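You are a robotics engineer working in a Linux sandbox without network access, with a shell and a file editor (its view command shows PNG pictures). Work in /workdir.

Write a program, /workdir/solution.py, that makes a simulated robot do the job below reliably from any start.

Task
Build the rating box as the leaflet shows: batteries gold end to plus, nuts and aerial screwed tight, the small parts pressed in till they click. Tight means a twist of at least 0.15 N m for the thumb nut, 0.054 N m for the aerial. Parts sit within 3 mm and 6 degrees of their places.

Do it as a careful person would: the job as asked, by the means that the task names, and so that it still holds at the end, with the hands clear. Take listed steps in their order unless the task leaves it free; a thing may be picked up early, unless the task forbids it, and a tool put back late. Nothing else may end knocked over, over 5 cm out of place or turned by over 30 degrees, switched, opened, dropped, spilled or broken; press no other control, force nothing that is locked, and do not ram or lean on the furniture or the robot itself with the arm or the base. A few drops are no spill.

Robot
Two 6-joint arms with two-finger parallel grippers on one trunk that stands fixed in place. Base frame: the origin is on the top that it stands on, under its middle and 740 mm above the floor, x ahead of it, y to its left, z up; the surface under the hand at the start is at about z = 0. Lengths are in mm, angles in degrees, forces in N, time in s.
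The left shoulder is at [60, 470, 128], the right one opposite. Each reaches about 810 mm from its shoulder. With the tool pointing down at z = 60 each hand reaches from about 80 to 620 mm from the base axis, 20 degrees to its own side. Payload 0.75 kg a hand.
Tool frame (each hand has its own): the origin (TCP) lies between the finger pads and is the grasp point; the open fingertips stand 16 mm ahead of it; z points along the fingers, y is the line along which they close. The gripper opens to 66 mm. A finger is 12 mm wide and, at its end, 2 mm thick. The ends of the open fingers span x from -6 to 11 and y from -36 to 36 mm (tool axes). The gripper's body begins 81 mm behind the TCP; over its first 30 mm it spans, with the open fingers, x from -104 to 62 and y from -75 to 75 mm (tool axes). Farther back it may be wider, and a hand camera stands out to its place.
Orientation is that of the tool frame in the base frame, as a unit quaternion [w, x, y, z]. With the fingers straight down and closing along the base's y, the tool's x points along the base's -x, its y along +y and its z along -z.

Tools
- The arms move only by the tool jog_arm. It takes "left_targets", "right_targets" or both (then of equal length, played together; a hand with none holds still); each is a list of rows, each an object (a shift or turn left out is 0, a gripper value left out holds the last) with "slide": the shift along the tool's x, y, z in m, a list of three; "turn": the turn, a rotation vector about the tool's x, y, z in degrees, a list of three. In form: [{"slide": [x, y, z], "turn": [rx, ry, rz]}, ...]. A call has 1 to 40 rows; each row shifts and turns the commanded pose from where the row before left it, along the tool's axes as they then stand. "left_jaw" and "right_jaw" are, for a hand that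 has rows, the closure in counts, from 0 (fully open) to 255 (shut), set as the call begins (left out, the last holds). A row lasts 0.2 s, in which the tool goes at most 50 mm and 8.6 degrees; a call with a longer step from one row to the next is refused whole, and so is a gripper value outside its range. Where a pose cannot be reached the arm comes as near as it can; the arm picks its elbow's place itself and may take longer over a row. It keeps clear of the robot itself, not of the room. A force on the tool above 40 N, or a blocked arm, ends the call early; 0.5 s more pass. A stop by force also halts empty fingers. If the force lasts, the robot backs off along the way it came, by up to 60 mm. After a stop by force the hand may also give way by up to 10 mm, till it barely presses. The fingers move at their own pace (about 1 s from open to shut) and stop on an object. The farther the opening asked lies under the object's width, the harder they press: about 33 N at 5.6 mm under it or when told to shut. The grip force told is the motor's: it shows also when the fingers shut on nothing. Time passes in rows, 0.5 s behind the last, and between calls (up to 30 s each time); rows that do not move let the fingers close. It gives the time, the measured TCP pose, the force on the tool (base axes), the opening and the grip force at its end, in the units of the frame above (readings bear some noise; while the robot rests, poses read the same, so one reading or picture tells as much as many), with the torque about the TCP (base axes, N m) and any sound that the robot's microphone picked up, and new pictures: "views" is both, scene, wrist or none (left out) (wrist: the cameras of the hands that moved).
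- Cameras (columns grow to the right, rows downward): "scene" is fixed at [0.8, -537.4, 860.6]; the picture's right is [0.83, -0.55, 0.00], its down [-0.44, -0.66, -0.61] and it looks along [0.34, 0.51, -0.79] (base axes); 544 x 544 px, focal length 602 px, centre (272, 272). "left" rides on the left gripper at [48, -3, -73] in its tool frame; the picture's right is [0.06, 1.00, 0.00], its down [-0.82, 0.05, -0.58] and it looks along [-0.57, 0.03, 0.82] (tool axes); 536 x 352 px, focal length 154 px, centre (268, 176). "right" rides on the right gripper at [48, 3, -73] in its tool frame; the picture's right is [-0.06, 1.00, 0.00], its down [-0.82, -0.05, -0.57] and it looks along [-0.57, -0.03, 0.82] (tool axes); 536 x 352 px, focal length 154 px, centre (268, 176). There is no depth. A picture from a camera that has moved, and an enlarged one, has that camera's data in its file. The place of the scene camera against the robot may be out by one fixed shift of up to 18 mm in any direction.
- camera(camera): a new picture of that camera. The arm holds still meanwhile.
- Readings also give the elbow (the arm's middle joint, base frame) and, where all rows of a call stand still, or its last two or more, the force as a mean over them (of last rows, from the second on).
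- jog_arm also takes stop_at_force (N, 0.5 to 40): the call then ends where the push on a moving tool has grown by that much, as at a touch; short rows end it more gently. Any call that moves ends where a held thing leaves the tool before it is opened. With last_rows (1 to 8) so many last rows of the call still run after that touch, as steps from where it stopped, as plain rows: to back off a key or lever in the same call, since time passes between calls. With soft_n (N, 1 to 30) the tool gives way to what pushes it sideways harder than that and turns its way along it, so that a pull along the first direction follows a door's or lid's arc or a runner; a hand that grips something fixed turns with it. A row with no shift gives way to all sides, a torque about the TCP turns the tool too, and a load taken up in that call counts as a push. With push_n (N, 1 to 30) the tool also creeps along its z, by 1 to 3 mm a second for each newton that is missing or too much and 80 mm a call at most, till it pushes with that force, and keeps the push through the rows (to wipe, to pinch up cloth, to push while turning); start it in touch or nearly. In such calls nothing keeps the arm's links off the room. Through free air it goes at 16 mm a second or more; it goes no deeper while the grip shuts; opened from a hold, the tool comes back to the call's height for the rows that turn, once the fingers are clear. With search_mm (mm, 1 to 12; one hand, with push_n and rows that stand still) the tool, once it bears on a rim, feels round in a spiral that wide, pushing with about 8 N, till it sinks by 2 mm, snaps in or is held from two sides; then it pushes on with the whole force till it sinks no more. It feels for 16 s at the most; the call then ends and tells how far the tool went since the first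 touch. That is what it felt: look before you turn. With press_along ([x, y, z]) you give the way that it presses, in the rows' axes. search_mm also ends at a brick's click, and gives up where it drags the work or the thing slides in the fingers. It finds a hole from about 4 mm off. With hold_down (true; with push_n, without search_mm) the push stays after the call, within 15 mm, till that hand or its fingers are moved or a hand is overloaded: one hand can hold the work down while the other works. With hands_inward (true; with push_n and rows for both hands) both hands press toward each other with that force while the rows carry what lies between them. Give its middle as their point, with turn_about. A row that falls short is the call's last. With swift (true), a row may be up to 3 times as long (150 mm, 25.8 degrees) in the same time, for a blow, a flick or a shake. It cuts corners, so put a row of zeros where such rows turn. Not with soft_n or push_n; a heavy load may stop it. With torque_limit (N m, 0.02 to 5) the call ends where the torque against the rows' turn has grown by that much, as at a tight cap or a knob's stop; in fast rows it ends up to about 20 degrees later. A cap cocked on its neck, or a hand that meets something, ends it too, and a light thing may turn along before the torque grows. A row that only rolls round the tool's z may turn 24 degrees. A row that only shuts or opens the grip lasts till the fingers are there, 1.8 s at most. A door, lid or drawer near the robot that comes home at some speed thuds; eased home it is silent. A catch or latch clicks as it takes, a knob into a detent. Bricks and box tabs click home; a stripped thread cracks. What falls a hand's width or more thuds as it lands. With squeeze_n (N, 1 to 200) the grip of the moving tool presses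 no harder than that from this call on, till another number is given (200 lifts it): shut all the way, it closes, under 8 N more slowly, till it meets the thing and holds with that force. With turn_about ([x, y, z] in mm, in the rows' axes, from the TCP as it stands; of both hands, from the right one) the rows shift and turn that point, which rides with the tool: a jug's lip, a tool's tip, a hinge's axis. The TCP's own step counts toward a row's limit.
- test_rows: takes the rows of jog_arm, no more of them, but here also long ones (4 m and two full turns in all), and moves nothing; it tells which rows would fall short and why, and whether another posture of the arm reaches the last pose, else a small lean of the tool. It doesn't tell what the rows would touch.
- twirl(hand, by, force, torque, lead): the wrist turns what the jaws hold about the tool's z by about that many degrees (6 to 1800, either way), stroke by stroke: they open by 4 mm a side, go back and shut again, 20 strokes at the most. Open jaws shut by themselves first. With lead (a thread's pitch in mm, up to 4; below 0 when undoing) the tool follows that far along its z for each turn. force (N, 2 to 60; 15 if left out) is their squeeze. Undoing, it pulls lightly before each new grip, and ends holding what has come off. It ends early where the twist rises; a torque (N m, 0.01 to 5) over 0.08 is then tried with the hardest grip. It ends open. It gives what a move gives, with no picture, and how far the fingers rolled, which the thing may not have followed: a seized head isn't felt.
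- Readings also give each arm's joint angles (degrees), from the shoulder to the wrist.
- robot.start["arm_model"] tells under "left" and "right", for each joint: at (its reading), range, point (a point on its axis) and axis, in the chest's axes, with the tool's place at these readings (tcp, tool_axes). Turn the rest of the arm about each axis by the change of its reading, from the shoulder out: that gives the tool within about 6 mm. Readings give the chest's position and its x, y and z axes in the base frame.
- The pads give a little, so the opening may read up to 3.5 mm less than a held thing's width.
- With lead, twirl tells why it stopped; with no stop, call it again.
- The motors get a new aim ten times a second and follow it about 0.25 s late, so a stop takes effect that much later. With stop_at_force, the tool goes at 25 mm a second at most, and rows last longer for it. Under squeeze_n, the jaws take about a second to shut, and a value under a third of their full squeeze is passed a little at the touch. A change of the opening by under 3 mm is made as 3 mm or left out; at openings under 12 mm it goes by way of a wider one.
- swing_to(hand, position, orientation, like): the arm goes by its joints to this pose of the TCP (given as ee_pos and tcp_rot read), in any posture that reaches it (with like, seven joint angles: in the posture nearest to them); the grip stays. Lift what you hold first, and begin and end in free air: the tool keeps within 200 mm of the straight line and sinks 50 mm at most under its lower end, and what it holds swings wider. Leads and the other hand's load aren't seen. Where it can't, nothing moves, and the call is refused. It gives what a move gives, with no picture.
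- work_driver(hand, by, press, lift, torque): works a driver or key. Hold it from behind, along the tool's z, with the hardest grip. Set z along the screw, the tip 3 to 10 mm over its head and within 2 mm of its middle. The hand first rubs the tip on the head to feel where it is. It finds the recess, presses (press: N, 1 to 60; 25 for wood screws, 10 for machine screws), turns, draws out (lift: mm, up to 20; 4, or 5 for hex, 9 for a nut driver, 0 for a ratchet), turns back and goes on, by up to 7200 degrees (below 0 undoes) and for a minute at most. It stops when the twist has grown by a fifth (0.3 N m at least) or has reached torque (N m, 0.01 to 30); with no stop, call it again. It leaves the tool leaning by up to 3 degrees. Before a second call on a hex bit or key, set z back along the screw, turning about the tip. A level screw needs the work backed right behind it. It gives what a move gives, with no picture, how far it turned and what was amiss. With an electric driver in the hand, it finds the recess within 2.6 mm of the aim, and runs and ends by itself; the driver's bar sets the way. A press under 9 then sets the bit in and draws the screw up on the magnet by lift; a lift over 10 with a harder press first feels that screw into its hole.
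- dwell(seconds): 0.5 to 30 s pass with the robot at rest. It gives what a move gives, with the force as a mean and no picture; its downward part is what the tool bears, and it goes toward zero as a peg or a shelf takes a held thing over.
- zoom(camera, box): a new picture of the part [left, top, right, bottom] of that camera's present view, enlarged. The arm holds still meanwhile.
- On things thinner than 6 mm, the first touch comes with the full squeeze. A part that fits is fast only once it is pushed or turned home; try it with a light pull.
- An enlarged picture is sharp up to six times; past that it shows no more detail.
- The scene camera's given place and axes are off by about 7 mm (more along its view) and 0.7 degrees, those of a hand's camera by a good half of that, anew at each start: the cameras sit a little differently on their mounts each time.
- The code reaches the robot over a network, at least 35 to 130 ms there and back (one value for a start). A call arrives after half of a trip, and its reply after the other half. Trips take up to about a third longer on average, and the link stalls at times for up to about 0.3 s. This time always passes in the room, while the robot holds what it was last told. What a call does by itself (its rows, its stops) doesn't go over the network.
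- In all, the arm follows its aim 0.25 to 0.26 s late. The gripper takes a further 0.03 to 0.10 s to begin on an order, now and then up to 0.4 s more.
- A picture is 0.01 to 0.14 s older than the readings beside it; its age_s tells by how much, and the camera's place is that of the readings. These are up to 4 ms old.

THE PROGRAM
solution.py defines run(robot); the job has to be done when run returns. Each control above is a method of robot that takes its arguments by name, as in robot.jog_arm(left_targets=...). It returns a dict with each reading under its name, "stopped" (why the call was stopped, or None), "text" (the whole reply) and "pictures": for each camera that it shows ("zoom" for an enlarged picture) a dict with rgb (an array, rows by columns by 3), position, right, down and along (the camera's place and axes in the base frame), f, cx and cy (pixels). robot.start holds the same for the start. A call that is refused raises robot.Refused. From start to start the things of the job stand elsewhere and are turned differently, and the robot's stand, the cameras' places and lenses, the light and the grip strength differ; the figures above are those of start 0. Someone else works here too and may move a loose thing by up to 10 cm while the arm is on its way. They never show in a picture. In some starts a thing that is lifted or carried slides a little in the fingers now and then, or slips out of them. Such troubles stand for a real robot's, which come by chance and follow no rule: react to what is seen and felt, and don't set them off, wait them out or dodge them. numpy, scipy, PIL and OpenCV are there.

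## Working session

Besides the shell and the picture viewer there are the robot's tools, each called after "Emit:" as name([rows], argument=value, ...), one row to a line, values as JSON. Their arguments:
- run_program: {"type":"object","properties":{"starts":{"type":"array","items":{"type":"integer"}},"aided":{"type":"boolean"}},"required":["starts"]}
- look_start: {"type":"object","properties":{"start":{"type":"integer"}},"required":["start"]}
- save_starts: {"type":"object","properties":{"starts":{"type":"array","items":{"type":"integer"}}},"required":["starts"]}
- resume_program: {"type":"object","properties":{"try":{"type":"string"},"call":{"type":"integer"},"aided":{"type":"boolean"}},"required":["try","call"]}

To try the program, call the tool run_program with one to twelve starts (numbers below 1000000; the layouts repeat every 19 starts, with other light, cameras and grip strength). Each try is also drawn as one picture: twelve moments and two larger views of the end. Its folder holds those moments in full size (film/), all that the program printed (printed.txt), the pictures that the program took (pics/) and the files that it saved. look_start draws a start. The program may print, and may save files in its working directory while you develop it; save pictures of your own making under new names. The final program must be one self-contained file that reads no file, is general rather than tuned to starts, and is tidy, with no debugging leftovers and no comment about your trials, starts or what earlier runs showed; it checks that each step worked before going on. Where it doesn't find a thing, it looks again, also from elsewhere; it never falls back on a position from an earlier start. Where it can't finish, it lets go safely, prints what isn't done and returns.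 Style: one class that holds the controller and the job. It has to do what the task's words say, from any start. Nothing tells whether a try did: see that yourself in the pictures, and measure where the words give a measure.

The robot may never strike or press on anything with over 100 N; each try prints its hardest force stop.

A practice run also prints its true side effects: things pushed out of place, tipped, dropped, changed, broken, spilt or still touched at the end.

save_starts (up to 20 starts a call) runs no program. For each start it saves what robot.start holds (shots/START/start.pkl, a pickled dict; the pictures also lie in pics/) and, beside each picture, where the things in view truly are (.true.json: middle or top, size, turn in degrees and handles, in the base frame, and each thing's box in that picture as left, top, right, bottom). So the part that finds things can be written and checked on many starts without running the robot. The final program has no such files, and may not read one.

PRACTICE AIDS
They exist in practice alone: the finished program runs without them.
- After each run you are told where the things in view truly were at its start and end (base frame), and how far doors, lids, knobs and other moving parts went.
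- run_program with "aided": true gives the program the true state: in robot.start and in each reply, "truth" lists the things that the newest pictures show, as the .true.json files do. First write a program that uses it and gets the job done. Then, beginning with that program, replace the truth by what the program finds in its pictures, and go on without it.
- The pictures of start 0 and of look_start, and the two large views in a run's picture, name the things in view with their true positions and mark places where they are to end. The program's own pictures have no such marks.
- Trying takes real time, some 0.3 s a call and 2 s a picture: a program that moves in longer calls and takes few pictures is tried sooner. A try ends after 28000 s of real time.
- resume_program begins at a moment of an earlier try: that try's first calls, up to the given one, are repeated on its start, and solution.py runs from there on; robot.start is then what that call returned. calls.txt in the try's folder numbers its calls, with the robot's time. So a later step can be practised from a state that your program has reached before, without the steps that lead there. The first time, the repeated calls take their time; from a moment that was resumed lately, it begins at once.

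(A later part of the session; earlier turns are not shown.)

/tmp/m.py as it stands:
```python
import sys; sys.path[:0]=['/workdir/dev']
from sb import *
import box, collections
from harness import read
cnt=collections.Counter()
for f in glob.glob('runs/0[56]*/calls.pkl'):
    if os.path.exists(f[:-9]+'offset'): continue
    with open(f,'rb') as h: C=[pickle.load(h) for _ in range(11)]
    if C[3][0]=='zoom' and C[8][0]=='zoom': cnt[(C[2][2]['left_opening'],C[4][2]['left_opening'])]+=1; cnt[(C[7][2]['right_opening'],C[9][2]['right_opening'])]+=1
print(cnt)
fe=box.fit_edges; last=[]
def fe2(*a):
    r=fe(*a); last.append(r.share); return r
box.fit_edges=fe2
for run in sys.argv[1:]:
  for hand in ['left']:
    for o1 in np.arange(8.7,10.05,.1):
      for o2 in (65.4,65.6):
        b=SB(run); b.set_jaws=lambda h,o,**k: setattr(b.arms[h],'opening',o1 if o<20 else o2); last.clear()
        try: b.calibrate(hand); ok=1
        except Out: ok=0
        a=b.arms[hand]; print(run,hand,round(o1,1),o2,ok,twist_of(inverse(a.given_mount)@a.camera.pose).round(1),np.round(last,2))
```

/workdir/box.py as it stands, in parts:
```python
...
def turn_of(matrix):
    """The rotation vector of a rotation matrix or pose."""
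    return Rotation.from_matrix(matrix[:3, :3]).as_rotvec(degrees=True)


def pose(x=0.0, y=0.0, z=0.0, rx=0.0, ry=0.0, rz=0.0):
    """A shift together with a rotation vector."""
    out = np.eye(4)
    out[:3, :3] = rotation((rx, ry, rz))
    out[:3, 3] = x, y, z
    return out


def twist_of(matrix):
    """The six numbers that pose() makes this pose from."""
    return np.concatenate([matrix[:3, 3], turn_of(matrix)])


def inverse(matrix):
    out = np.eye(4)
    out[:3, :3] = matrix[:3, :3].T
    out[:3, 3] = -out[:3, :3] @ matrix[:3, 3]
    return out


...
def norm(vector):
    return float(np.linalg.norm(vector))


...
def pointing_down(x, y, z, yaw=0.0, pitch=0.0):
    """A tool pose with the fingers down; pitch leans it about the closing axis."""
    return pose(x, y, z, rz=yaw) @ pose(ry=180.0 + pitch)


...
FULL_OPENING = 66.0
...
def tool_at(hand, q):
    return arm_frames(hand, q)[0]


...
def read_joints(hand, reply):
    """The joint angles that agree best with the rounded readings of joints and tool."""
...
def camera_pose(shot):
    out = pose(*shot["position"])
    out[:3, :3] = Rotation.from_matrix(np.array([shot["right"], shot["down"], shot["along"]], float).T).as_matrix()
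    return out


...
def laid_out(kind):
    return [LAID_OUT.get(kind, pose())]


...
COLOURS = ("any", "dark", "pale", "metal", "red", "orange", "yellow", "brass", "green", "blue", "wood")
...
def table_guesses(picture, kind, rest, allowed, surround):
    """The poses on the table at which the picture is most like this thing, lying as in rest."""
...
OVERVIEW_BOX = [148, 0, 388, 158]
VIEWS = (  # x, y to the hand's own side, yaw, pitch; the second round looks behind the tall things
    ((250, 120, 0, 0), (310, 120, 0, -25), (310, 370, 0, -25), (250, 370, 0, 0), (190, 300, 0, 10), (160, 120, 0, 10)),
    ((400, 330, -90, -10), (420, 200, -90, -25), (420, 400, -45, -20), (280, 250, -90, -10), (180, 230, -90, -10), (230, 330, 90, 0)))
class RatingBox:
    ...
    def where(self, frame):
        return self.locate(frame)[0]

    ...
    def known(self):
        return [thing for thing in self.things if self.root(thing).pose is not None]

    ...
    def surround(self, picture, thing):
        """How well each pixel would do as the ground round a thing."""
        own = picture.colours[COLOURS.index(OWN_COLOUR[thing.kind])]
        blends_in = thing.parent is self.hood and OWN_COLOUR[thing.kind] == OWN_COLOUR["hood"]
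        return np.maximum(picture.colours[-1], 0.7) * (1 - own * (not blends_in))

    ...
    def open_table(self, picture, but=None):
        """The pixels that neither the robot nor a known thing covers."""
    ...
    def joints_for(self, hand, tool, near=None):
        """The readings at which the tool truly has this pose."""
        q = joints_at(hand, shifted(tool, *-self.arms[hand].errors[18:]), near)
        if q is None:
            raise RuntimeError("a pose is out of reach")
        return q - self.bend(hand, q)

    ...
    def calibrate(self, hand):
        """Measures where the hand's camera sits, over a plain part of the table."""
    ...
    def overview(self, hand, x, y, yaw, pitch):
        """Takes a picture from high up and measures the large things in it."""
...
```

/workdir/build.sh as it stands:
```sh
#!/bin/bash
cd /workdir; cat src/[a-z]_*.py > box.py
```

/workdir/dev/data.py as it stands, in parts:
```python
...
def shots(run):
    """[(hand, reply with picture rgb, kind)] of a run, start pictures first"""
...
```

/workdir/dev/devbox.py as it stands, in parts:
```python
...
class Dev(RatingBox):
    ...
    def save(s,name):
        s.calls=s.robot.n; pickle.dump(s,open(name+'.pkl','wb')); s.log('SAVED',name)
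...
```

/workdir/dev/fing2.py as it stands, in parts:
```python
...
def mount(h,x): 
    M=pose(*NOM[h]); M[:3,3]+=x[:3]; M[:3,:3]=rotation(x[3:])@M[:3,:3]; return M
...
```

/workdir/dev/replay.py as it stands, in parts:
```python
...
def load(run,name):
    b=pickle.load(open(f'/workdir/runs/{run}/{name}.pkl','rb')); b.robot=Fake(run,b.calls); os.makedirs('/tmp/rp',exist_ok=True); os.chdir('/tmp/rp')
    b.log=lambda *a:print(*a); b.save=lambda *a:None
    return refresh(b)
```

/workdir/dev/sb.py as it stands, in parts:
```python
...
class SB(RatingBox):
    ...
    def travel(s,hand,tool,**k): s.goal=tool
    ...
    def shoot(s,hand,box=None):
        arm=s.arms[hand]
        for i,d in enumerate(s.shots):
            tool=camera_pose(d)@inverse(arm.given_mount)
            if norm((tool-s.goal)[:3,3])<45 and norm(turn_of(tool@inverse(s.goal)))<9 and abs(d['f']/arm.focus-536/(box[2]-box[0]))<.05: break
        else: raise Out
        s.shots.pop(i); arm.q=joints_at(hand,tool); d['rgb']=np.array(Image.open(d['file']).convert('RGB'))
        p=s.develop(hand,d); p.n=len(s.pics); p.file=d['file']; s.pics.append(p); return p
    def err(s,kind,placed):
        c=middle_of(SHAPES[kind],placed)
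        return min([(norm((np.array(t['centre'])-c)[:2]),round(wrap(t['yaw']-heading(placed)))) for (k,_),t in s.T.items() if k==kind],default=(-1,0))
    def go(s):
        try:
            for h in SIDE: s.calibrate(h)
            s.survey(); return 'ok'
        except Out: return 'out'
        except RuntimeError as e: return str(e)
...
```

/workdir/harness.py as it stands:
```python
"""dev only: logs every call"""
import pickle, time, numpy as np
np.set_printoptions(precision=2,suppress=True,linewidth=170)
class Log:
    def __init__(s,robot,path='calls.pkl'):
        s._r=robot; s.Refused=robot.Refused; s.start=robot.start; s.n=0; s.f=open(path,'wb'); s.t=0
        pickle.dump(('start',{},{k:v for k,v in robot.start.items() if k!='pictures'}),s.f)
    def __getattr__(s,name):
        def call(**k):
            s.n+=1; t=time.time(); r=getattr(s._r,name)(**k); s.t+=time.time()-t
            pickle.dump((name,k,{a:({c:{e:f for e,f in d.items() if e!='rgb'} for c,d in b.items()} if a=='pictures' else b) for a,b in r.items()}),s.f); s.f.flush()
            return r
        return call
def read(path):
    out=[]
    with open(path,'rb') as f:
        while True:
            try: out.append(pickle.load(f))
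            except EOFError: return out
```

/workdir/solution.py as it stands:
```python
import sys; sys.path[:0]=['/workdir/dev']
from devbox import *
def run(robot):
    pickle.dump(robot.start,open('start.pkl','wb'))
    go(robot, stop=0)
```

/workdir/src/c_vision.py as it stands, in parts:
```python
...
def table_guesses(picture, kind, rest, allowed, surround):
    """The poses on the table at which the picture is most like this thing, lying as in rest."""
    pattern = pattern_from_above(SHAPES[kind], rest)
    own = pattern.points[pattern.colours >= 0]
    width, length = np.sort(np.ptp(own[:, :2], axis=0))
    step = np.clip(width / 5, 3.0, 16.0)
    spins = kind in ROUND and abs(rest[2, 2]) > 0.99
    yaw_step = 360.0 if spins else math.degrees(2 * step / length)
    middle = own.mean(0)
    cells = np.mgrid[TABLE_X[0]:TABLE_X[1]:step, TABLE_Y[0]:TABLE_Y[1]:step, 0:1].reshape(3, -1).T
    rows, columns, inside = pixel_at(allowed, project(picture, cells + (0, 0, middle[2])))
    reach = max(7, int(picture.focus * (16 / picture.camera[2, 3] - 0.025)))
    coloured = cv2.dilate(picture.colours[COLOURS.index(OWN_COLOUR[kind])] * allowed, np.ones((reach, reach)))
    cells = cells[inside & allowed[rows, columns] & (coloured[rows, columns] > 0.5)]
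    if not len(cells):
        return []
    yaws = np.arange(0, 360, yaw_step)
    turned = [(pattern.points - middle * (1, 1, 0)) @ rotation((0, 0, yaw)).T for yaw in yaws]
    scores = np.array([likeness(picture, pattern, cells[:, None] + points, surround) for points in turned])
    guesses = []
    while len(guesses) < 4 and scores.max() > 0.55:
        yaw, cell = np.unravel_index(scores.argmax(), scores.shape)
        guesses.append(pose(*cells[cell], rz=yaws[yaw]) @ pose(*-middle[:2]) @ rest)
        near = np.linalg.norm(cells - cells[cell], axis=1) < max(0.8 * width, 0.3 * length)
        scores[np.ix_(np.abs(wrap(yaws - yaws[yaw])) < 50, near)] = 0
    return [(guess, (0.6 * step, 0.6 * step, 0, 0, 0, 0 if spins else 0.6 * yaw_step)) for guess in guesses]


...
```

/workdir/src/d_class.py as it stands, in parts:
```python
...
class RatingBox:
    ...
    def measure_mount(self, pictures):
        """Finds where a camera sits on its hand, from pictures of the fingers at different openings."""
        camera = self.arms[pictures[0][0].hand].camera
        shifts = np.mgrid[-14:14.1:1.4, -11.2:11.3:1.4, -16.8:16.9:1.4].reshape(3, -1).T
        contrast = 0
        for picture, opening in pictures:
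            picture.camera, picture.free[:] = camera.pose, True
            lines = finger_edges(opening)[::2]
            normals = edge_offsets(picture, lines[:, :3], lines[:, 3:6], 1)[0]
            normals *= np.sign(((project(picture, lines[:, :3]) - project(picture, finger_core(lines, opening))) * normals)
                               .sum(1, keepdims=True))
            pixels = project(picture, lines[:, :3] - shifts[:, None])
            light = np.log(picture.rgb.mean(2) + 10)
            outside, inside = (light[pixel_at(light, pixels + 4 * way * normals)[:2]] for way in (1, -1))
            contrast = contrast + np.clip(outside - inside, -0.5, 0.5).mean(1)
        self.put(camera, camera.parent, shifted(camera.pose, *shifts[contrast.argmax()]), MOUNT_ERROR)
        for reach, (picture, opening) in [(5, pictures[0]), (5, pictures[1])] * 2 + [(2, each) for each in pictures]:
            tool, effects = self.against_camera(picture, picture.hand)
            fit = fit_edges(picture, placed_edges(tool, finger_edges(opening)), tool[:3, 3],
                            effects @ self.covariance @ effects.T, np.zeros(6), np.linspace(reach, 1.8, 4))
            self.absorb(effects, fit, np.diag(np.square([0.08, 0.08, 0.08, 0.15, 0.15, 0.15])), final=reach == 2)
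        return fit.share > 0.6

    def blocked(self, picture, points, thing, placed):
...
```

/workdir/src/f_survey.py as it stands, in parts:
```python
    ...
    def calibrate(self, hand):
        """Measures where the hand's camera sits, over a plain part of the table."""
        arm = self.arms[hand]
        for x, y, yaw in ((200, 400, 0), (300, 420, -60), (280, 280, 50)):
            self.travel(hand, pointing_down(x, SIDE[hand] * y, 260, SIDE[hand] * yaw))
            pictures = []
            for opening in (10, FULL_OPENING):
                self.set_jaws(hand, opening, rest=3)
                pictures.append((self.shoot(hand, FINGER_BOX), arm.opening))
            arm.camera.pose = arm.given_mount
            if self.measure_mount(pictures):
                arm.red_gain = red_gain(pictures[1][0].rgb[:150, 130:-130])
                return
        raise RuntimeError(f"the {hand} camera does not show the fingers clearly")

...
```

```bash
cd /workdir; sed -i 's/    with open(f,.rb.) as h: C=\[pickle.load(h) for _ in range(11)\]/    try:\n        with open(f,"rb") as h: C=[pickle.load(h) for _ in range(11)]\n    except EOFError: continue/' /tmp/m.py; python /tmp/m.py 064_start80
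```

```text
Counter({(10.2, 65.9): 11, (10.6, 65.9): 10, (10.5, 65.9): 9, (10.4, 65.9): 8, (10.1, 65.9): 7, (10.6, 66.0): 6, (9.3, 66.0): 5, (10.1, 65.8): 5, (10.2, 66.0): 4, (9.2, 65.9): 4, (10.4, 65.8): 4, (9.3, 65.9): 3, (10.3, 65.9): 3, (10.4, 66.0): 3, (10.4, 65.5): 3, (10.7, 66.0): 3, (9.6, 65.8): 3, (9.6, 65.7): 2, (10.9, 65.9): 2, (10.5, 66.0): 2, (9.9, 65.9): 2, (10.1, 66.0): 2, (10.6, 66.1): 2, (9.4, 65.9): 2, (10.4, 66.1): 2, (9.9, 65.5): 2, (10.3, 65.7): 2, (9.8, 65.9): 2, (9.7, 66.0): 2, (10.3, 66.0): 2, (9.8, 66.0): 2, (9.2, 65.5): 2, (10.6, 65.7): 1, (9.4, 66.1): 1, (9.5, 65.8): 1, (9.5, 65.7): 1, (10.3, 66.1): 1, (10.0, 66.0): 1, (9.4, 65.8): 1, (9.4, 65.5): 1, (10.0, 65.6): 1, (10.5, 65.7): 1, (10.6, 65.8): 1, (9.6, 65.9): 1, (9.2, 66.0): 1, (9.6, 66.0): 1, (10.4, 65.7): 1, (9.8, 66.1): 1, (9.9, 66.0): 1, (10.2, 65.6): 1, (10.1, 65.5): 1})
064_start80 left 8.7 65.4 0 [-2.5 -0.2 10.7 -0.3  0.7 -0.6] [1.   0.41 1.   0.39 0.99 0.23]
064_start80 left 8.7 65.6 0 [-2.7 -0.4 11.5 -0.3  0.9 -0.7] [1.   0.4  1.   0.39 0.99 0.21]
064_start80 left 8.8 65.4 0 [-2.5  0.2  8.9 -0.3  0.6 -0.5] [1.   0.7  1.   0.7  1.   0.23]
064_start80 left 8.8 65.6 0 [-2.6  0.1  9.3 -0.3  0.8 -0.6] [1.   0.7  1.   0.4  1.   0.22]
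064_start80 left 8.9 65.4 0 [-2.3  0.4  7.1 -0.4  0.5 -0.3] [1.   0.97 1.   0.97 1.   0.42]
064_start80 left 8.9 65.6 0 [-2.2  0.4  7.  -0.4  0.4 -0.3] [1.   0.98 1.   0.98 1.   0.42]
064_start80 left 9.0 65.4 1 [-2.4  1.5  3.2 -0.4  0.4 -0.3] [1.   0.97 1.   0.97 1.   0.98]
064_start80 left 9.0 65.6 1 [-2.4  1.6  2.9 -0.4  0.4 -0.3] [1.   0.98 1.   0.98 1.   0.97]
064_start80 left 9.1 65.4 1 [-2.4  1.5  3.2 -0.4  0.4 -0.3] [1.   0.98 1.   0.97 1.   0.98]
064_start80 left 9.1 65.6 1 [-2.4  1.6  2.8 -0.4  0.4 -0.3] [1.   0.98 1.   0.97 1.   0.98]
064_start80 left 9.2 65.4 1 [-2.4  1.5  3.1 -0.4  0.4 -0.3] [1.   0.98 1.   0.98 1.   0.98]
064_start80 left 9.2 65.6 1 [-2.4  1.6  2.8 -0.4  0.4 -0.3] [1.   0.98 1.   0.98 1.   0.98]
064_start80 left 9.3 65.4 1 [-2.4  1.5  3.1 -0.4  0.4 -0.3] [1.   0.97 1.   0.97 1.   0.98]
064_start80 left 9.3 65.6 1 [-2.4  1.6  2.8 -0.4  0.4 -0.3] [1.   0.98 1.   0.98 1.   0.98]
064_start80 left 9.4 65.4 1 [-2.4  1.5  3.1 -0.4  0.4 -0.3] [1.   0.98 1.   0.97 1.   0.97]
064_start80 left 9.4 65.6 1 [-2.4  1.6  2.7 -0.4  0.4 -0.3] [1.   0.98 1.   0.98 1.   0.98]
064_start80 left 9.5 65.4 1 [-2.4  1.5  3.  -0.4  0.4 -0.3] [1.   0.98 1.   0.97 1.   0.97]
064_start80 left 9.5 65.6 1 [-2.4  1.6  2.7 -0.4  0.4 -0.3] [1.   0.98 1.   0.98 1.   0.98]
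064_start80 left 9.6 65.4 0 [-2.5  2.9 -2.  -0.4  0.4 -0.4] [1.   0.97 1.   0.98 1.   0.5 ]
064_start80 left 9.6 65.6 0 [-2.5  2.5 -0.5 -0.4  0.4 -0.4] [1.   0.98 1.   0.97 1.   0.43]
064_start80 left 9.7 65.4 0 [-3.5  3.1 -3.3 -0.4  1.  -0.7] [1.   0.8  1.   0.53 1.   0.32]
064_start80 left 9.7 65.6 1 [-3.9  2.6 -0.3 -0.4  0.6 -0.7] [1.   0.8  1.   0.81 0.24 0.82]
064_start80 left 9.8 65.4 0 [-3.7  3.2 -4.2 -0.4  1.1 -0.7] [1.   0.55 1.   0.58 1.   0.34]
064_start80 left 9.8 65.6 0 [-3.8  3.3 -4.4 -0.4  1.1 -0.7] [1.   0.78 1.   0.54 1.   0.35]
064_start80 left 9.9 65.4 0 [-2.7  4.1 -7.3 -0.3  0.4 -0.4] [1.   0.5  1.   0.5  1.   0.15]
064_start80 left 9.9 65.6 0 [-3.6  3.4 -4.9 -0.4  1.  -0.8] [1.   0.5  1.   0.49 1.   0.34]
064_start80 left 10.0 65.4 0 [-2.8  4.4 -8.1 -0.2  0.4 -0.5] [1.   0.48 0.99 0.49 1.   0.15]
064_start80 left 10.0 65.6 0 [-2.9  4.4 -8.4 -0.2  0.5 -0.5] [1.   0.49 1.   0.49 1.   0.14]
```

```bash
cd /workdir; cat > /tmp/m2.py <<'E'
import sys; sys.path[:0]=['/workdir/dev']
from sb import *
from harness import read
D=[]
for f in sorted(glob.glob('runs/06[35]*/calls.pkl')):
    C=read(f); S=C[0][2]; mount={}
    last=None
    for i,(a,k,r) in enumerate(C[:70]):
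        if a in('jog_arm','start'): last=r
        if a=='zoom':
            h=k['camera']; d=next(iter(r['pictures'].values())); m=inverse(tool_at(h,read_joints(h,last)))@camera_pose(d)
            mount.setdefault(h,m); t=twist_of(inverse(mount[h])@m); D.append((norm(t[:3]),norm(t[3:]),f,i))
D.sort(reverse=True); print(len(D),[(round(a,1),round(b,2),f[5:16],i) for a,b,f,i in D[:6]],np.median([d[0] for d in D]))
class V(SB):
    def spot(s,pic,th,*a,**k):
        r=super().spot(pic,th,*a,**k)
        if th.kind in('chassis','hood') and r: print(' ',pic.n,pic.hand,th.kind,[(round(float(a),2),np.round(s.err(th.kind,p)).tolist()) for a,p in r[:2]])
        return r
    def map_table(s,p): raise Out
b=V('064_start80'); b.set_jaws=lambda h,o,**k: setattr(b.arms[h],'opening',(9.7 if h=='left' else 9.3) if o<20 else 65.6); print(b.go())
# all pictures, without taking anything in
b=V('064_start80')
for h in SIDE: b.calibrate(h)
for views in VIEWS:
    for h in SIDE:
        for x,y,yaw,pitch in views:
            b.travel(h,pointing_down(x,SIDE[h]*y,270,SIDE[h]*yaw,pitch)); p=b.shoot(h,OVERVIEW_BOX)
            for th in (b.chassis,b.hood): b.spot(p,th,laid_out(th.kind),b.open_table(p))
E
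python /tmp/m2.py
```

```text
355 [(1.8, 0.15, '063_start74', 49), (1.8, 0.13, '063_start62', 38), (1.7, 0.16, '063_start56', 46), (1.7, 0.11, '063_start62', 66), (1.7, 0.13, '063_start56', 64), (1.7, 0.15, '063_start56', 67)] 0.3914679836333922
  4 left chassis [(0.67, [74.0, 0.0]), (0.59, [74.0, 0.0])]
  5 left hood [(0.87, [15.0, 0.0]), (0.53, [200.0, -155.0])]
  10 right chassis [(0.86, [9.0, 6.0]), (0.67, [8.0, -174.0])]
out
  4 left chassis [(0.84, [12.0, 0.0]), (0.66, [8.0, 180.0])]
  5 left hood [(0.89, [13.0, 0.0]), (0.57, [242.0, 178.0])]
  6 left hood [(0.6, [227.0, -55.0])]
  8 left chassis [(0.54, [48.0, 0.0])]
  9 left chassis [(0.59, [17.0, -177.0]), (0.59, [12.0, 0.0])]
  10 right chassis [(0.86, [9.0, 6.0]), (0.67, [8.0, -174.0])]
  10 right hood [(0.49, [167.0, 180.0])]
  11 right hood [(0.87, [10.0, 6.0]), (0.58, [196.0, -167.0])]
  12 right hood [(0.59, [228.0, -144.0])]
  14 right chassis [(0.59, [77.0, -175.0])]
  16 left hood [(0.5, [295.0, -75.0])]
  17 left chassis [(0.82, [14.0, -1.0]), (0.7, [19.0, 179.0])]
  17 left hood [(0.91, [12.0, -1.0]), (0.58, [134.0, 6.0])]
  18 left hood [(0.9, [9.0, -1.0]), (0.6, [307.0, -85.0])]
  19 left chassis [(0.55, [34.0, 0.0])]
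  19 left hood [(0.54, [153.0, -75.0])]
  20 left chassis [(0.8, [13.0, 0.0]), (0.6, [10.0, 179.0])]
  22 right hood [(0.69, [313.0, 92.0])]
  23 right chassis [(0.66, [16.0, -178.0]), (0.66, [3.0, 2.0])]
  23 right hood [(0.62, [164.0, 176.0]), (0.59, [27.0, 5.0])]
  24 right hood [(0.68, [33.0, -175.0])]
  25 right chassis [(0.57, [32.0, -175.0])]
  26 right chassis [(0.58, [42.0, -175.0])]
```

```bash
cd /workdir; cat > /tmp/m3.py <<'E'
import sys; sys.path[:0]=['/workdir/dev']
from sb import *
for run in sys.argv[1:]:
    b=SB(run); print(run); i=4
    for views in VIEWS:
        for h in SIDE:
            for x,y,yaw,pitch in views:
                if i>=len(b.shots): break
                G=pointing_down(x,SIDE[h]*y,270,SIDE[h]*yaw,pitch); T=camera_pose(b.shots[i])@inverse(b.arms[h].given_mount)
                print(' ',i,h,(T-G)[:3,3].round(1),turn_of(T@inverse(G)).round(1)); i+=1
E
python /tmp/m3.py 064_start80 065_start80
```

```text
064_start80
  4 left [ 0.2 -1.3 -8.7] [ 0.5  0.7 -0. ]
  5 left [ 0.3 -3.8  1.6] [-1.8  0.4 -0.4]
  6 left [ 1.7 -5.4  2.3] [-1.7 -0.4 -0.1]
  7 left [-0.1 -4.9 -6.6] [-0.8  0.8 -0.4]
  8 left [-0.5 -6.  -2.1] [-0.6  0.2 -0.4]
  9 left [-1.3 -6.2  1.1] [-1.8  0.9 -0.2]
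  10 right [ 0.4 -0.6 -6.3] [-0.5  0.4  0.2]
  11 right [-0.9 -6.9  0.1] [ 2.3  3.3 -7.1]
  12 right [-4.   1.1 -5. ] [ 4.6  2.8 -6.2]
  13 right [-4.2  1.8 -2.4] [ 0.6  4.2 -6.3]
  14 right [-2.  -5.8  2.9] [-1.8  2.9 -5.3]
  15 right [ 0.6 -4.   1.8] [-2.  2. -5.]
  16 left [-2.6 -7.8 -7.5] [-1.6  0.3 -0.3]
  17 left [-9.4 -5.7  3.8] [-1.8 -0.4  0.1]
  18 left [ 2.4 -2.9  8. ] [-0.5 -3.4 -0.8]
  19 left [-6.5 -3.   2.6] [-1.6 -1.  -2.1]
  20 left [-8.1 -5.2 -0.6] [-1.8 -0.2 -1.1]
  21 left [-5.6 -1.3 -5.7] [-1.7 -0.3 -1.3]
  22 right [-1.   0.1 -5.6] [ 0.7  4.4 -5.7]
  23 right [-2.2 -2.1  4.8] [ 0.5  5.1 -5.5]
  24 right [-3.  -6.4 -2.1] [ 2.9  2.  -5.3]
  25 right [-2.  -1.1  0.3] [ 0.2  2.8 -5.2]
  26 right [ 2.8 -4.7 -3.8] [-0.5  2.7 -5.8]
  27 right [-2.8 -1.5 -1.4] [ 0.2  2.2 -5.5]
065_start80
  4 left [-0.4 -2.  -8.7] [ 0.6  0.5 -0.1]
  5 left [ 0.  -3.6  1.3] [-1.7  0.5 -0.3]
  6 left [ 2.4 -6.3  1.1] [-2.  -0.4 -0.5]
  7 left [-0.4 -5.1 -6.8] [-0.8  0.9 -0.1]
  8 left [-0.7 -6.4 -1.4] [-0.8  0.3 -0.4]
  9 left [-1.1 -5.4  0.3] [-1.6  0.4 -0.7]
  10 right [-1.9  0.2 -7.1] [-0.7  0.5  0.3]
  11 right [-1.4 -6.8  1. ] [ 2.5  3.3 -7.1]
  12 right [ 0.1 -1.2 -3.5] [ 3.7  1.3 -6.5]
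  13 right [-2.3  0.  -4.6] [-0.2  3.5 -6. ]
  14 right [-3.8 -6.6  2.7] [-2.1  2.4 -5.5]
  15 right [-0.1 -2.6 -0.8] [-2.   1.7 -5.2]
```

```bash
cd /workdir; cat > /tmp/m2.py <<'E'
import sys; sys.path[:0]=['/workdir/dev']
from sb import *
class V(SB):
    def travel(s,h,G,**k):
        s.goal=G
        if len(s.pics)>=4: s.cmd=twist_of(tool_at(h,s.joints_for(h,G))@inverse(G))[3:].round(1)
    def spot(s,pic,th,*a,**k):
        r=super().spot(pic,th,*a,**k)
        if th.kind in('chassis','hood') and r and r[0][0]>.6: print(' ',pic.n,pic.hand,th.kind,[(round(float(a),2),np.round(s.err(th.kind,p)).tolist()) for a,p in r[:2]])
        return r if th.kind=='chassis' else []
    def track(s,pic,th,*a):
        r=super().track(pic,th,*a)
        if r is not None: print('   track',pic.n,th.kind,round(r,2),np.round(s.err(th.kind,th.pose)),'cmd',s.cmd)
        return r
    def map_table(s,p): raise Out
b=V('064_start80'); print(b.go())
E
python /tmp/m2.py; diff runs/064_start80/solution.py box.py && echo same
```

```text
  4 left chassis [(0.84, [12.0, 0.0]), (0.66, [8.0, 180.0])]
   track 4 chassis 0.89 [1. 0.] cmd [-0.  0.  0.]
  5 left hood [(0.89, [1.0, 0.0]), (0.53, [193.0, -167.0])]
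   track 7 chassis 0.97 [2. 0.] cmd [-1.5 -0.3 -0.1]
   track 8 chassis 0.91 [3. 0.] cmd [-1.1  0.2 -0.4]
   track 9 chassis 0.93 [3. 0.] cmd [-1.4  1.  -0.3]
   track 10 chassis 0.85 [12. -1.] cmd [ 0.  0. -0.]
  12 right hood [(0.62, [209.0, -155.0])]
   track 13 chassis 0.98 [9. 0.] cmd [ 1.4  3.1 -6.3]
   track 17 chassis 0.88 [ 6. -1.] cmd [-1.8 -0.2  0. ]
  17 left hood [(0.67, [14.0, -1.0]), (0.6, [101.0, 0.0])]
  18 left hood [(0.66, [39.0, -1.0]), (0.65, [322.0, -96.0])]
   track 19 chassis 0.89 [ 7. -1.] cmd [-1.7 -1.2 -1.3]
   track 20 chassis 0.91 [ 8. -1.] cmd [-1.7 -0.2 -1.2]
   track 23 chassis 0.89 [2. 0.] cmd [ 0.6  5.1 -4.9]
  23 right hood [(0.71, [33.0, 0.0]), (0.62, [37.0, 180.0])]
  24 right hood [(0.69, [3.0, 180.0])]
   track 25 chassis 0.93 [2. 0.] cmd [ 0.3  2.9 -5.4]
   track 26 chassis 0.84 [2. 0.] cmd [-0.5  2.8 -5.4]
the chassis or the hood is nowhere to be seen
same
```

```bash
cd /workdir; cat > /tmp/m4.py <<'E'
import sys; sys.path[:0]=['/workdir/dev']
from sb import *
import box, copy
b=SB('064_start80'); b.calibrate('left')
P=[]
for x,y,yaw,pitch in VIEWS[0][:1]: b.overview('left',x,y,yaw,pitch)
b.travel('left',pointing_down(310,120,270,0,-25)); p=b.shoot('left',OVERVIEW_BOX); q=b.arms['left'].q
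g=np.random.default_rng(1)
for i in range(10):
    b.arms['left'].q=q+g.normal(0,.15,6); p.camera=b.where(b.arms['left'].camera)
    G=table_guesses(p,'hood',pose(),b.open_table(p),b.surround(p,b.hood))
    r=b.spot(p,b.hood,[pose()],b.open_table(p))
    print([np.round(b.err('hood',a)).tolist() for a,_ in G],'->',[(round(float(a),2),np.round(b.err('hood',x)).tolist()) for a,x in r[:2]])
im=np.vstack([p.rgb.clip(0,255).astype(np.uint8),np.dstack([(255*p.colours[COLOURS.index('pale')]).astype(np.uint8)]*3)]); Image.fromarray(im).save('v/a.png')
E
python /tmp/m4.py; sed -n '/"hood": \[/,/"board"/p' src/b_shapes.py; grep -n "HOOD" src/b_shapes.py | head
```

```text
[[31.0, 3.0], [100.0, -4.0], [213.0, -150.0], [158.0, -65.0]] -> [(0.71, [25.0, 0.0]), (0.55, [211.0, -150.0])]
[[4.0, -8.0], [100.0, -4.0], [279.0, -180.0], [213.0, -150.0]] -> [(0.91, [1.0, 0.0]), (0.55, [274.0, -179.0])]
[[4.0, -8.0], [108.0, -4.0], [190.0, -168.0], [279.0, 177.0]] -> [(0.9, [2.0, 0.0]), (0.52, [277.0, 176.0])]
[[4.0, -8.0], [100.0, -4.0], [178.0, -165.0], [314.0, -108.0]] -> [(0.89, [3.0, 0.0]), (0.56, [192.0, -163.0])]
[[8.0, 0.0], [314.0, -108.0], [189.0, -165.0], [100.0, 177.0]] -> [(0.88, [6.0, 0.0]), (0.61, [205.0, -167.0])]
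[[41.0, 0.0], [92.0, 177.0], [235.0, 173.0], [22.0, -180.0]] -> [(0.76, [38.0, 0.0]), (0.62, [4.0, -180.0])]
[[8.0, 0.0], [267.0, 177.0], [189.0, -168.0], [216.0, -91.0]] -> [(0.88, [2.0, 0.0]), (0.56, [245.0, -92.0])]
[[4.0, -8.0], [100.0, -4.0], [190.0, -168.0], [216.0, -93.0]] -> [(0.88, [1.0, 0.0]), (0.55, [243.0, -92.0])]
[[5.0, 3.0], [279.0, -180.0], [158.0, -65.0], [178.0, -165.0]] -> [(0.88, [1.0, 0.0]), (0.58, [279.0, -175.0])]
[[9.0, -8.0], [93.0, -4.0], [258.0, 177.0], [190.0, -168.0]] -> [(0.9, [2.0, 0.0]), (0.54, [253.0, -178.0])]
    "hood": [block("pale", (-167.2, 167.2), (-28.1, 28.1), (0, ROOF))]
    + [drum("dark", 10.1, on(ROOF), "h", (x, ROW)) for x in BUTTON_HOLES]
    + [drum("dark", 3.3, on(ROOF), "h", (x, 0)) for x in STUDS]
    + [drum("dark", 4.6, on(ROOF), "h", (LENS_HOLE, ROW)),
       drum("brass", 2.5, (ROOF, 53), "v", (AERIAL_STUD, ROW)),
       drum("metal", 2.85, (ROOF, 55), "tv", (KNOB_SHAFT, ROW)),
       block("dark", (-91.3, 83.3), (-24, -13.4), on(ROOF), "t")],
    "leaflet": [block("pale", (0, 297), (-210, 210), (-3, 0))],
    "board": [block("green", (-52, 52), (-21, 21), (0, 2), "t"),
```

View /workdir/v/a.png

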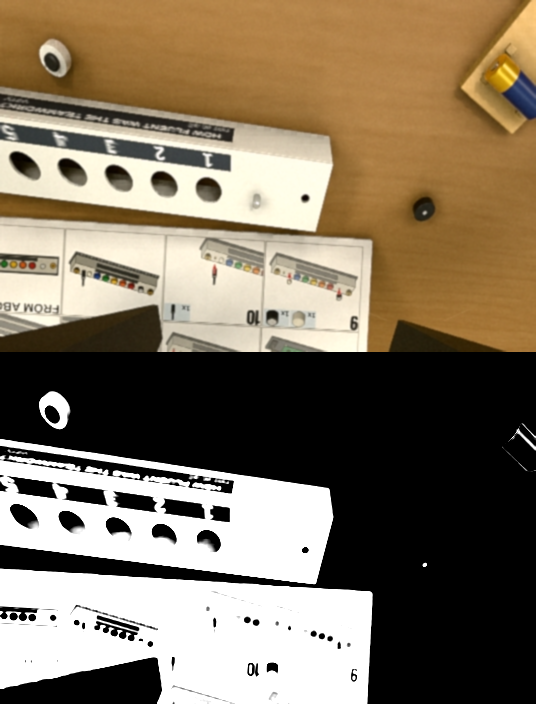

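```bash
cd /workdir; python - <<'E'
import sys; sys.path[:0]=['dev']
def sub(p,a,b):
    s=open(p).read(); assert s.count(a)==1,(p,a,s.count(a)); open(p,'w').write(s.replace(a,b))
sub('src/c_vision.py',"while len(guesses) < 4 and scores.max() > 0.55:","while len(guesses) < (8 if length > 200 else 4) and scores.max() > 0.55:")
sub('src/c_vision.py',"< max(0.8 * width, 0.3 * length)","< min(max(0.8 * width, 0.3 * length), 26)")
sub('src/d_class.py',"""        for reach, (picture, opening) in [(5, pictures[0]), (5, pictures[1])] * 2 + [(2, each) for each in pictures]:
""","""        shares = []
        for reach, (picture, opening) in zip((5, 5, 2, 2), pictures[:1] * 3 + pictures[1:]):
""")
sub('src/d_class.py',"""        return fit.share > 0.6
""","""            shares.append(fit.share)
        return min(shares[-2:]) > 0.7
""")
sub('src/f_survey.py',"for opening in (10, FULL_OPENING):","for opening in (10, FULL_OPENING):")
sub('src/f_survey.py',"if self.measure_mount(pictures):","if self.measure_mount(pictures[::-1]):")
sub('src/d_class.py',"from pictures of the fingers at different openings.","from pictures of the fingers wide open and nearly shut.")
E
./build.sh; sed -i 's/^cnt=.*//; /^for f in glob/,/^print(cnt)/d; s/np.arange(8.7,10.05,.1)/np.arange(8.6,10.05,.35)/; s/for hand in \[.left.\]/for hand in SIDE/; s/(65.4,65.6)/(65.5,)/' /tmp/m.py; python /tmp/m.py 064_start80; python /tmp/m4.py
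```

```text
064_start80 left 8.6 65.5 1 [-2.1  1.6  3.  -0.4  0.3 -0.3] [0.98 0.97 0.97 0.73]
064_start80 left 9.0 65.5 1 [-2.3  1.6  3.  -0.4  0.4 -0.3] [0.98 0.97 0.97 0.98]
064_start80 left 9.3 65.5 1 [-2.4  1.6  2.9 -0.4  0.4 -0.3] [0.98 0.97 0.97 1.  ]
064_start80 left 9.6 65.5 1 [-2.3  1.6  2.9 -0.4  0.4 -0.3] [0.98 0.97 0.97 0.94]
064_start80 left 10.0 65.5 1 [-2.2  1.5  2.9 -0.4  0.3 -0.3] [0.98 0.97 0.97 0.71]
064_start80 right 8.6 65.5 0 [ 0.2  0.6 -2.3  0.3  0.1  0.2] [0.99 0.99 0.99 0.7 ]
064_start80 right 9.0 65.5 1 [ 0.3  0.5 -2.3  0.3  0.1  0.2] [0.99 0.99 0.99 0.91]
064_start80 right 9.3 65.5 1 [ 0.5  0.5 -2.4  0.3  0.1  0.2] [0.99 0.99 0.99 1.  ]
064_start80 right 9.6 65.5 1 [ 0.4  0.5 -2.4  0.3  0.1  0.2] [0.99 0.99 0.99 0.99]
064_start80 right 10.0 65.5 1 [ 0.3  0.4 -2.4  0.3  0.1  0.2] [0.99 0.99 0.99 0.8 ]
[[31.0, 3.0], [4.0, -8.0], [64.0, 3.0], [36.0, -8.0], [100.0, -4.0], [158.0, -65.0], [213.0, -150.0], [178.0, -165.0]] -> [(0.88, [3.0, 0.0]), (0.76, [67.0, 0.0])]
[[4.0, -8.0], [31.0, 3.0], [36.0, -8.0], [74.0, 0.0], [58.0, 3.0], [100.0, -4.0], [213.0, -150.0], [279.0, -180.0]] -> [(0.87, [2.0, 0.0]), (0.78, [34.0, 0.0])]
[[4.0, -8.0], [42.0, 3.0], [74.0, 3.0], [32.0, 3.0], [93.0, -4.0], [36.0, -8.0], [190.0, -168.0], [258.0, 173.0]] -> [(0.91, [2.0, 0.0]), (0.79, [70.0, 0.0])]
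[[4.0, -8.0], [36.0, -8.0], [31.0, 3.0], [64.0, 3.0], [93.0, -4.0], [178.0, -165.0], [213.0, -150.0], [116.0, -4.0]] -> [(0.9, [3.0, 0.0]), (0.79, [32.0, 0.0])]
[[8.0, 0.0], [31.0, 0.0], [36.0, -4.0], [64.0, 0.0], [314.0, -108.0], [100.0, 177.0], [189.0, -165.0], [224.0, -150.0]] -> [(0.89, [6.0, 0.0]), (0.79, [33.0, -1.0])]
[[41.0, 0.0], [4.0, -4.0], [32.0, 3.0], [76.0, 7.0], [36.0, -8.0], [92.0, 177.0], [235.0, 173.0], [202.0, -153.0]] -> [(0.89, [5.0, 0.0]), (0.88, [5.0, 0.0])]
[[8.0, 0.0], [36.0, 0.0], [75.0, 7.0], [42.0, 3.0], [267.0, 177.0], [189.0, -168.0], [162.0, 165.0], [216.0, -91.0]] -> [(0.87, [2.0, 0.0]), (0.79, [36.0, 0.0])]
[[4.0, -8.0], [42.0, 3.0], [74.0, 3.0], [32.0, 3.0], [49.0, 0.0], [87.0, -4.0], [108.0, -4.0], [190.0, -168.0]] -> [(0.89, [1.0, 0.0]), (0.78, [35.0, 0.0])]
[[5.0, 3.0], [31.0, 3.0], [36.0, -4.0], [64.0, 3.0], [279.0, -180.0], [100.0, -4.0], [178.0, -165.0], [158.0, -65.0]] -> [(0.9, [1.0, 0.0]), (0.79, [33.0, 0.0])]
[[9.0, -8.0], [25.0, -8.0], [42.0, 3.0], [74.0, 3.0], [93.0, -4.0], [258.0, 177.0], [190.0, -168.0], [279.0, -180.0]] -> [(0.89, [2.0, 0.0]), (0.79, [36.0, 0.0])]
```

Emit:
save_starts(starts=[48,49,52,55,56,57,58,59,60,61,62,63,64,65,66,67,68,69,70,71])

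```text
shots/48: start.pkl, pics/000_scene.true.json, pics/000_right.true.json, pics/000_left.true.json
shots/49: start.pkl, pics/000_scene.true.json, pics/000_right.true.json, pics/000_left.true.json
shots/52: start.pkl, pics/000_scene.true.json, pics/000_right.true.json, pics/000_left.true.json
shots/55: start.pkl, pics/000_scene.true.json, pics/000_right.true.json, pics/000_left.true.json
shots/56: start.pkl, pics/000_scene.true.json, pics/000_right.true.json, pics/000_left.true.json
shots/57: start.pkl, pics/000_scene.true.json, pics/000_right.true.json, pics/000_left.true.json
shots/58: start.pkl, pics/000_scene.true.json, pics/000_right.true.json, pics/000_left.true.json
shots/59: start.pkl, pics/000_scene.true.json, pics/000_right.true.json, pics/000_left.true.json
shots/60: start.pkl, pics/000_scene.true.json, pics/000_right.true.json, pics/000_left.true.json
shots/61: start.pkl, pics/000_scene.true.json, pics/000_right.true.json, pics/000_left.true.json
shots/62: start.pkl, pics/000_scene.true.json, pics/000_right.true.json, pics/000_left.true.json
shots/63: start.pkl, pics/000_scene.true.json, pics/000_right.true.json, pics/000_left.true.json
shots/64: start.pkl, pics/000_scene.true.json, pics/000_right.true.json, pics/000_left.true.json
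shots/65: start.pkl, pics/000_scene.true.json, pics/000_right.true.json, pics/000_left.true.json
shots/66: start.pkl, pics/000_scene.true.json, pics/000_right.true.json, pics/000_left.true.json
shots/67: start.pkl, pics/000_scene.true.json, pics/000_right.true.json, pics/000_left.true.json
shots/68: start.pkl, pics/000_scene.true.json, pics/000_right.true.json, pics/000_left.true.json
shots/69: start.pkl, pics/000_scene.true.json, pics/000_right.true.json, pics/000_left.true.json
shots/70: start.pkl, pics/000_scene.true.json, pics/000_right.true.json, pics/000_left.true.json
shots/71: start.pkl, pics/000_scene.true.json, pics/000_right.true.json, pics/000_left.true.json
```

Emit:
save_starts(starts=[19,20,21,22,25,31,32,33,34,35,36,37,38,72,73,74,76])

```text
shots/19: start.pkl, pics/000_scene.true.json, pics/000_right.true.json, pics/000_left.true.json
shots/20: start.pkl, pics/000_scene.true.json, pics/000_right.true.json, pics/000_left.true.json
shots/21: start.pkl, pics/000_scene.true.json, pics/000_right.true.json, pics/000_left.true.json
shots/22: start.pkl, pics/000_scene.true.json, pics/000_right.true.json, pics/000_left.true.json
shots/25: start.pkl, pics/000_scene.true.json, pics/000_right.true.json, pics/000_left.true.json
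shots/31: start.pkl, pics/000_scene.true.json, pics/000_right.true.json, pics/000_left.true.json
shots/32: start.pkl, pics/000_scene.true.json, pics/000_right.true.json, pics/000_left.true.json
shots/33: start.pkl, pics/000_scene.true.json, pics/000_right.true.json, pics/000_left.true.json
shots/34: start.pkl, pics/000_scene.true.json, pics/000_right.true.json, pics/000_left.true.json
shots/35: start.pkl, pics/000_scene.true.json, pics/000_right.true.json, pics/000_left.true.json
shots/36: start.pkl, pics/000_scene.true.json, pics/000_right.true.json, pics/000_left.true.json
shots/37: start.pkl, pics/000_scene.true.json, pics/000_right.true.json, pics/000_left.true.json
shots/38: start.pkl, pics/000_scene.true.json, pics/000_right.true.json, pics/000_left.true.json
shots/72: start.pkl, pics/000_scene.true.json, pics/000_right.true.json, pics/000_left.true.json
shots/73: start.pkl, pics/000_scene.true.json, pics/000_right.true.json, pics/000_left.true.json
shots/74: start.pkl, pics/000_scene.true.json, pics/000_right.true.json, pics/000_left.true.json
shots/76: start.pkl, pics/000_scene.true.json, pics/000_right.true.json, pics/000_left.true.json
```

```bash
cd /workdir; cat > dev/sball.py <<'E'
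import os; os.environ['OMP_NUM_THREADS']=os.environ['OPENBLAS_NUM_THREADS']='1'
import sys; sys.path[:0]=['/workdir/dev']
from sb import *
cv2.setNumThreads(1)
def one(run):
    f=f'/workdir/runs/{run}/calls.pkl'; O={}
    if os.path.exists(f):
        with open(f,'rb') as h: C=[pickle.load(h) for _ in range(11)]
        O={'left':(C[2][2]['left_opening'],C[4][2]['left_opening']),'right':(C[7][2]['right_opening'],C[9][2]['right_opening'])}
    else:
        for h in SIDE:
            for o in (10.3,9.5):
                b=SB(run); b.set_jaws=lambda hh,x,**k: setattr(b.arms[hh],'opening',o if x<20 else 65.9); O[h]=(o,65.9)
                try: b.calibrate(h); break
                except Out: pass
    class V(SB):
        def set_jaws(s,h,o,**k): s.arms[h].opening=O[h][o>20]
        def spot(s,pic,th,*a,**k):
            r=super().spot(pic,th,*a,**k)
            if th.kind in('chassis','hood') and r and r[0][0]>.7: s.notes.append(f'{pic.n}{th.kind[0]}{r[0][0]:.2f}/{s.err(th.kind,r[0][1])[0]:.0f}')
            return r
        def sort_out(s,pics,wanted,*a):
            super().sort_out(pics,wanted,*a); m=[t.kind for t in s.things if t.pose is None]
            if m: s.notes.append(f'MISS{len(pics)}:'+','.join(m))
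    b=V(run); r=b.go()
    bad=[(t.kind,round(b.err(t.kind,t.pose)[0])) for t in b.known() if b.err(t.kind,t.pose)[0]>18]
    return f"{run} {r} {' '.join(b.notes)} {bad or ''}"
if __name__=='__main__':
    from multiprocessing import Pool
    runs=sys.argv[1:]
    if not runs:
        seen={}
        for d in sorted(glob.glob('/workdir/runs/0[5-9]*_start*')):
            if not os.path.exists(d+'/offset') and len(glob.glob(d+'/pics/*zoom.json'))>=16 and d.split('/')[-1]>='051': seen[int(d.split('start')[1])]=d.split('/')[-1]
        seen[-1]='064_start80'; seen[-2]='064_start78'
        runs=[r for k,r in sorted(seen.items()) if os.path.exists('/workdir/shots/'+r.split('start')[1])]
    for l in Pool(2).imap(one,runs): print(l,flush=True)
E
time timeout 570 python dev/sball.py > /tmp/sball.txt 2>&1; cat /tmp/sball.txt
```

```text
064_start78 out 4c0.88/11 5h0.86/7 
064_start80 ok 4c0.83/13 5h0.77/70 
051_start0 ok 4c0.87/17 5h0.84/13 
051_start1 ok 4c0.87/4 5h0.90/14 MISS12:radio 
051_start2 ok 4c0.89/11 5h0.87/7 
051_start3 ok 4c0.90/25 5h0.88/12 
051_start12 out 4c0.86/15 11h0.73/30 
051_start13 ok 4c0.92/20 5h0.87/20 
051_start14 ok 4c0.90/23 5h0.91/12 
051_start15 ok 4c0.91/16 5h0.91/14 
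051_start16 out 4c0.87/14 10h0.86/30 [('chassis', 19), ('hood', 28)]
051_start17 ok 4c0.88/8 5h0.84/4 MISS12:battery 
051_start18 ok 5c0.88/16 5h0.83/16 MISS12:battery 
051_start19 ok 4c0.88/17 11h0.82/10 
052_start20 out 4c0.89/4 5h0.90/7 MISS12:radio 
052_start21 out 4c0.87/11 5h0.91/6 
052_start22 ok 4c0.91/26 5h0.87/13 MISS12:battery,yellow MISS24:yellow 
052_start25 ok 4c0.87/9 4h0.88/8 MISS12:aerial 
052_start31 ok 4c0.73/99 5c0.90/11 5h0.89/19 
052_start32 ok 4c0.90/19 5h0.87/19 
052_start33 ok 4c0.89/24 5h0.90/11 
052_start34 ok 4c0.88/15 5h0.88/14 
052_start35 ok 4c0.89/14 10h0.89/16 
052_start36 ok 4c0.88/8 5h0.89/2 
052_start37 ok 5c0.91/15 5h0.84/11 
052_start38 ok 4c0.88/17 5h0.84/22 
056_start39 ok 4c0.89/5 5h0.87/12 MISS12:radio 
056_start40 out 4c0.86/11 5h0.89/6 
056_start41 ok 4c0.90/25 5h0.89/14 
056_start42 out 4c0.87/13 5h0.87/7 MISS12:knob 
056_start43 ok 4c0.87/4 11h0.83/12 
056_start45 ok 4c0.87/33 5h0.93/12 
056_start46 ok 4c0.92/27 11h0.88/29 
056_start47 ok 4c0.88/13 5h0.87/5 
056_start48 ok 4c0.84/16 5h0.81/12 
056_start49 ok 4c0.86/11 11h0.86/20 
057_start52 ok 4c0.91/23 5h0.94/11 
056_start55 ok 4c0.88/8 5h0.86/1 
063_start56 ok 5c0.91/15 5h0.85/5 
063_start57 ok 4c0.88/17 5h0.84/10 
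063_start58 ok 4c0.87/4 5h0.88/17 MISS12:radio 
063_start59 out 4c0.87/11 11h0.71/19 
058_start60 ok 4c0.90/25 5h0.86/17 
063_start61 ok 4c0.87/13 5h0.88/9 
063_start62 ok 4c0.88/4 5h0.76/37 11h0.84/15 
063_start63 ok 4c0.85/9 4h0.88/8 MISS12:aerial 
058_start64 ok 4c0.85/33 5h0.90/13 
063_start65 ok 4c0.90/27 11h0.89/24 
058_start66 ok 4c0.87/13 5h0.87/5 
063_start67 ok 4c0.88/15 5h0.83/15 
058_start68 ok 4c0.86/11 5h0.84/20 
058_start69 ok 4c0.88/14 5h0.87/12 
058_start70 ok 4c0.90/20 5h0.84/19 
063_start71 ok 4c0.90/24 5h0.90/11 
058_start72 ok 4c0.87/15 5h0.89/14 
058_start73 out 4c0.88/14 10h0.88/22 [('hood', 21)]
063_start74 ok 4c0.90/8 5h0.87/1 
063_start76 ok 4c0.90/17 5h0.83/18 
064_start77 ok 4c0.86/4 5h0.88/12 MISS12:radio 
065_start78 out 4c0.88/11 5h0.88/6 
064_start79 ok 4c0.90/25 5h0.79/40 MISS12:battery 
065_start80 ok 4c0.84/13 5h0.89/1 
064_start81 ok 4c0.86/4 5h0.81/7 
real	9m30.016s
user	0m0.337s
sys	0m0.036s
```

```bash
cd /workdir; python - <<'E'
p='dev/sb.py'; s=open(p).read()
s=s.replace("<45 and norm(turn_of(tool@inverse(s.goal)))<9 and","<40 and norm(turn_of(tool@inverse(s.goal)))<16 and")
open(p,'w').write(s)
E
python /tmp/m3.py 065_start78 | sed -n 1,14p; python dev/sball.py 065_start78 051_start12 063_start59 051_start16 058_start73 056_start40 056_start42 052_start21; python - <<'E'
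from PIL import Image
import sys; sys.path[:0]=['/workdir/dev']
from sb import *
M=Image.new('RGB',(1072,1056))
for r,run in enumerate(('051_start12','063_start59','058_start73')):
    b=SB(run)
    for c,i in enumerate((5,11)): M.paste(Image.open(b.shots[i]['file']),(c*536,r*352))
M.save('/workdir/v/a.png')
E
```

```text
065_start78
  4 left [-0.4  2.  -3.2] [ 0.6  0.5 -0.2]
  5 left [3.8 1.8 1.9] [ 0.8 -1.   0.2]
  6 left [1.3 6.2 2.1] [ 1.2 -1.3 -0. ]
  7 left [ 3.8  4.9 -4.4] [2.5 0.5 0.1]
  8 left [ 3.5  6.6 -2.6] [ 2.2 -1.4 -0.6]
  9 left [7.  5.9 0. ] [ 1.1 -2.4 -0.2]
  10 right [ 4.6  1.4 -3.1] [-0.6  0.4 -0.2]
  11 right [-9.5  1.6 -5.1] [ 5.4  6.6 -6.7]
  12 right [-3.4 10.1 -2.2] [ 7.5  2.8 -5.9]
  13 right [-2.5 12.3 -6.4] [ 3.7  4.2 -5.6]
  14 right [-6.5  6.9  1.9] [ 1.7  4.2 -5.9]
  15 right [-7.8  3.2  6.1] [ 0.8  4.5 -5.6]
  16 left [ -8.7   7.7 -10.1] [2.5 0.2 0.1]
065_start78 ok 4c0.88/11 5h0.88/6 MISS12:orange 
051_start12 out 4c0.86/15 11h0.73/30 
063_start59 out 4c0.87/11 11h0.71/19 
051_start16 ok 4c0.87/14 10h0.86/30 
058_start73 ok 4c0.88/14 10h0.88/22 
056_start40 ok 4c0.86/11 5h0.89/6 
056_start42 out 4c0.87/13 5h0.87/7 MISS12:knob 
052_start21 ok 4c0.87/11 5h0.91/6 
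```

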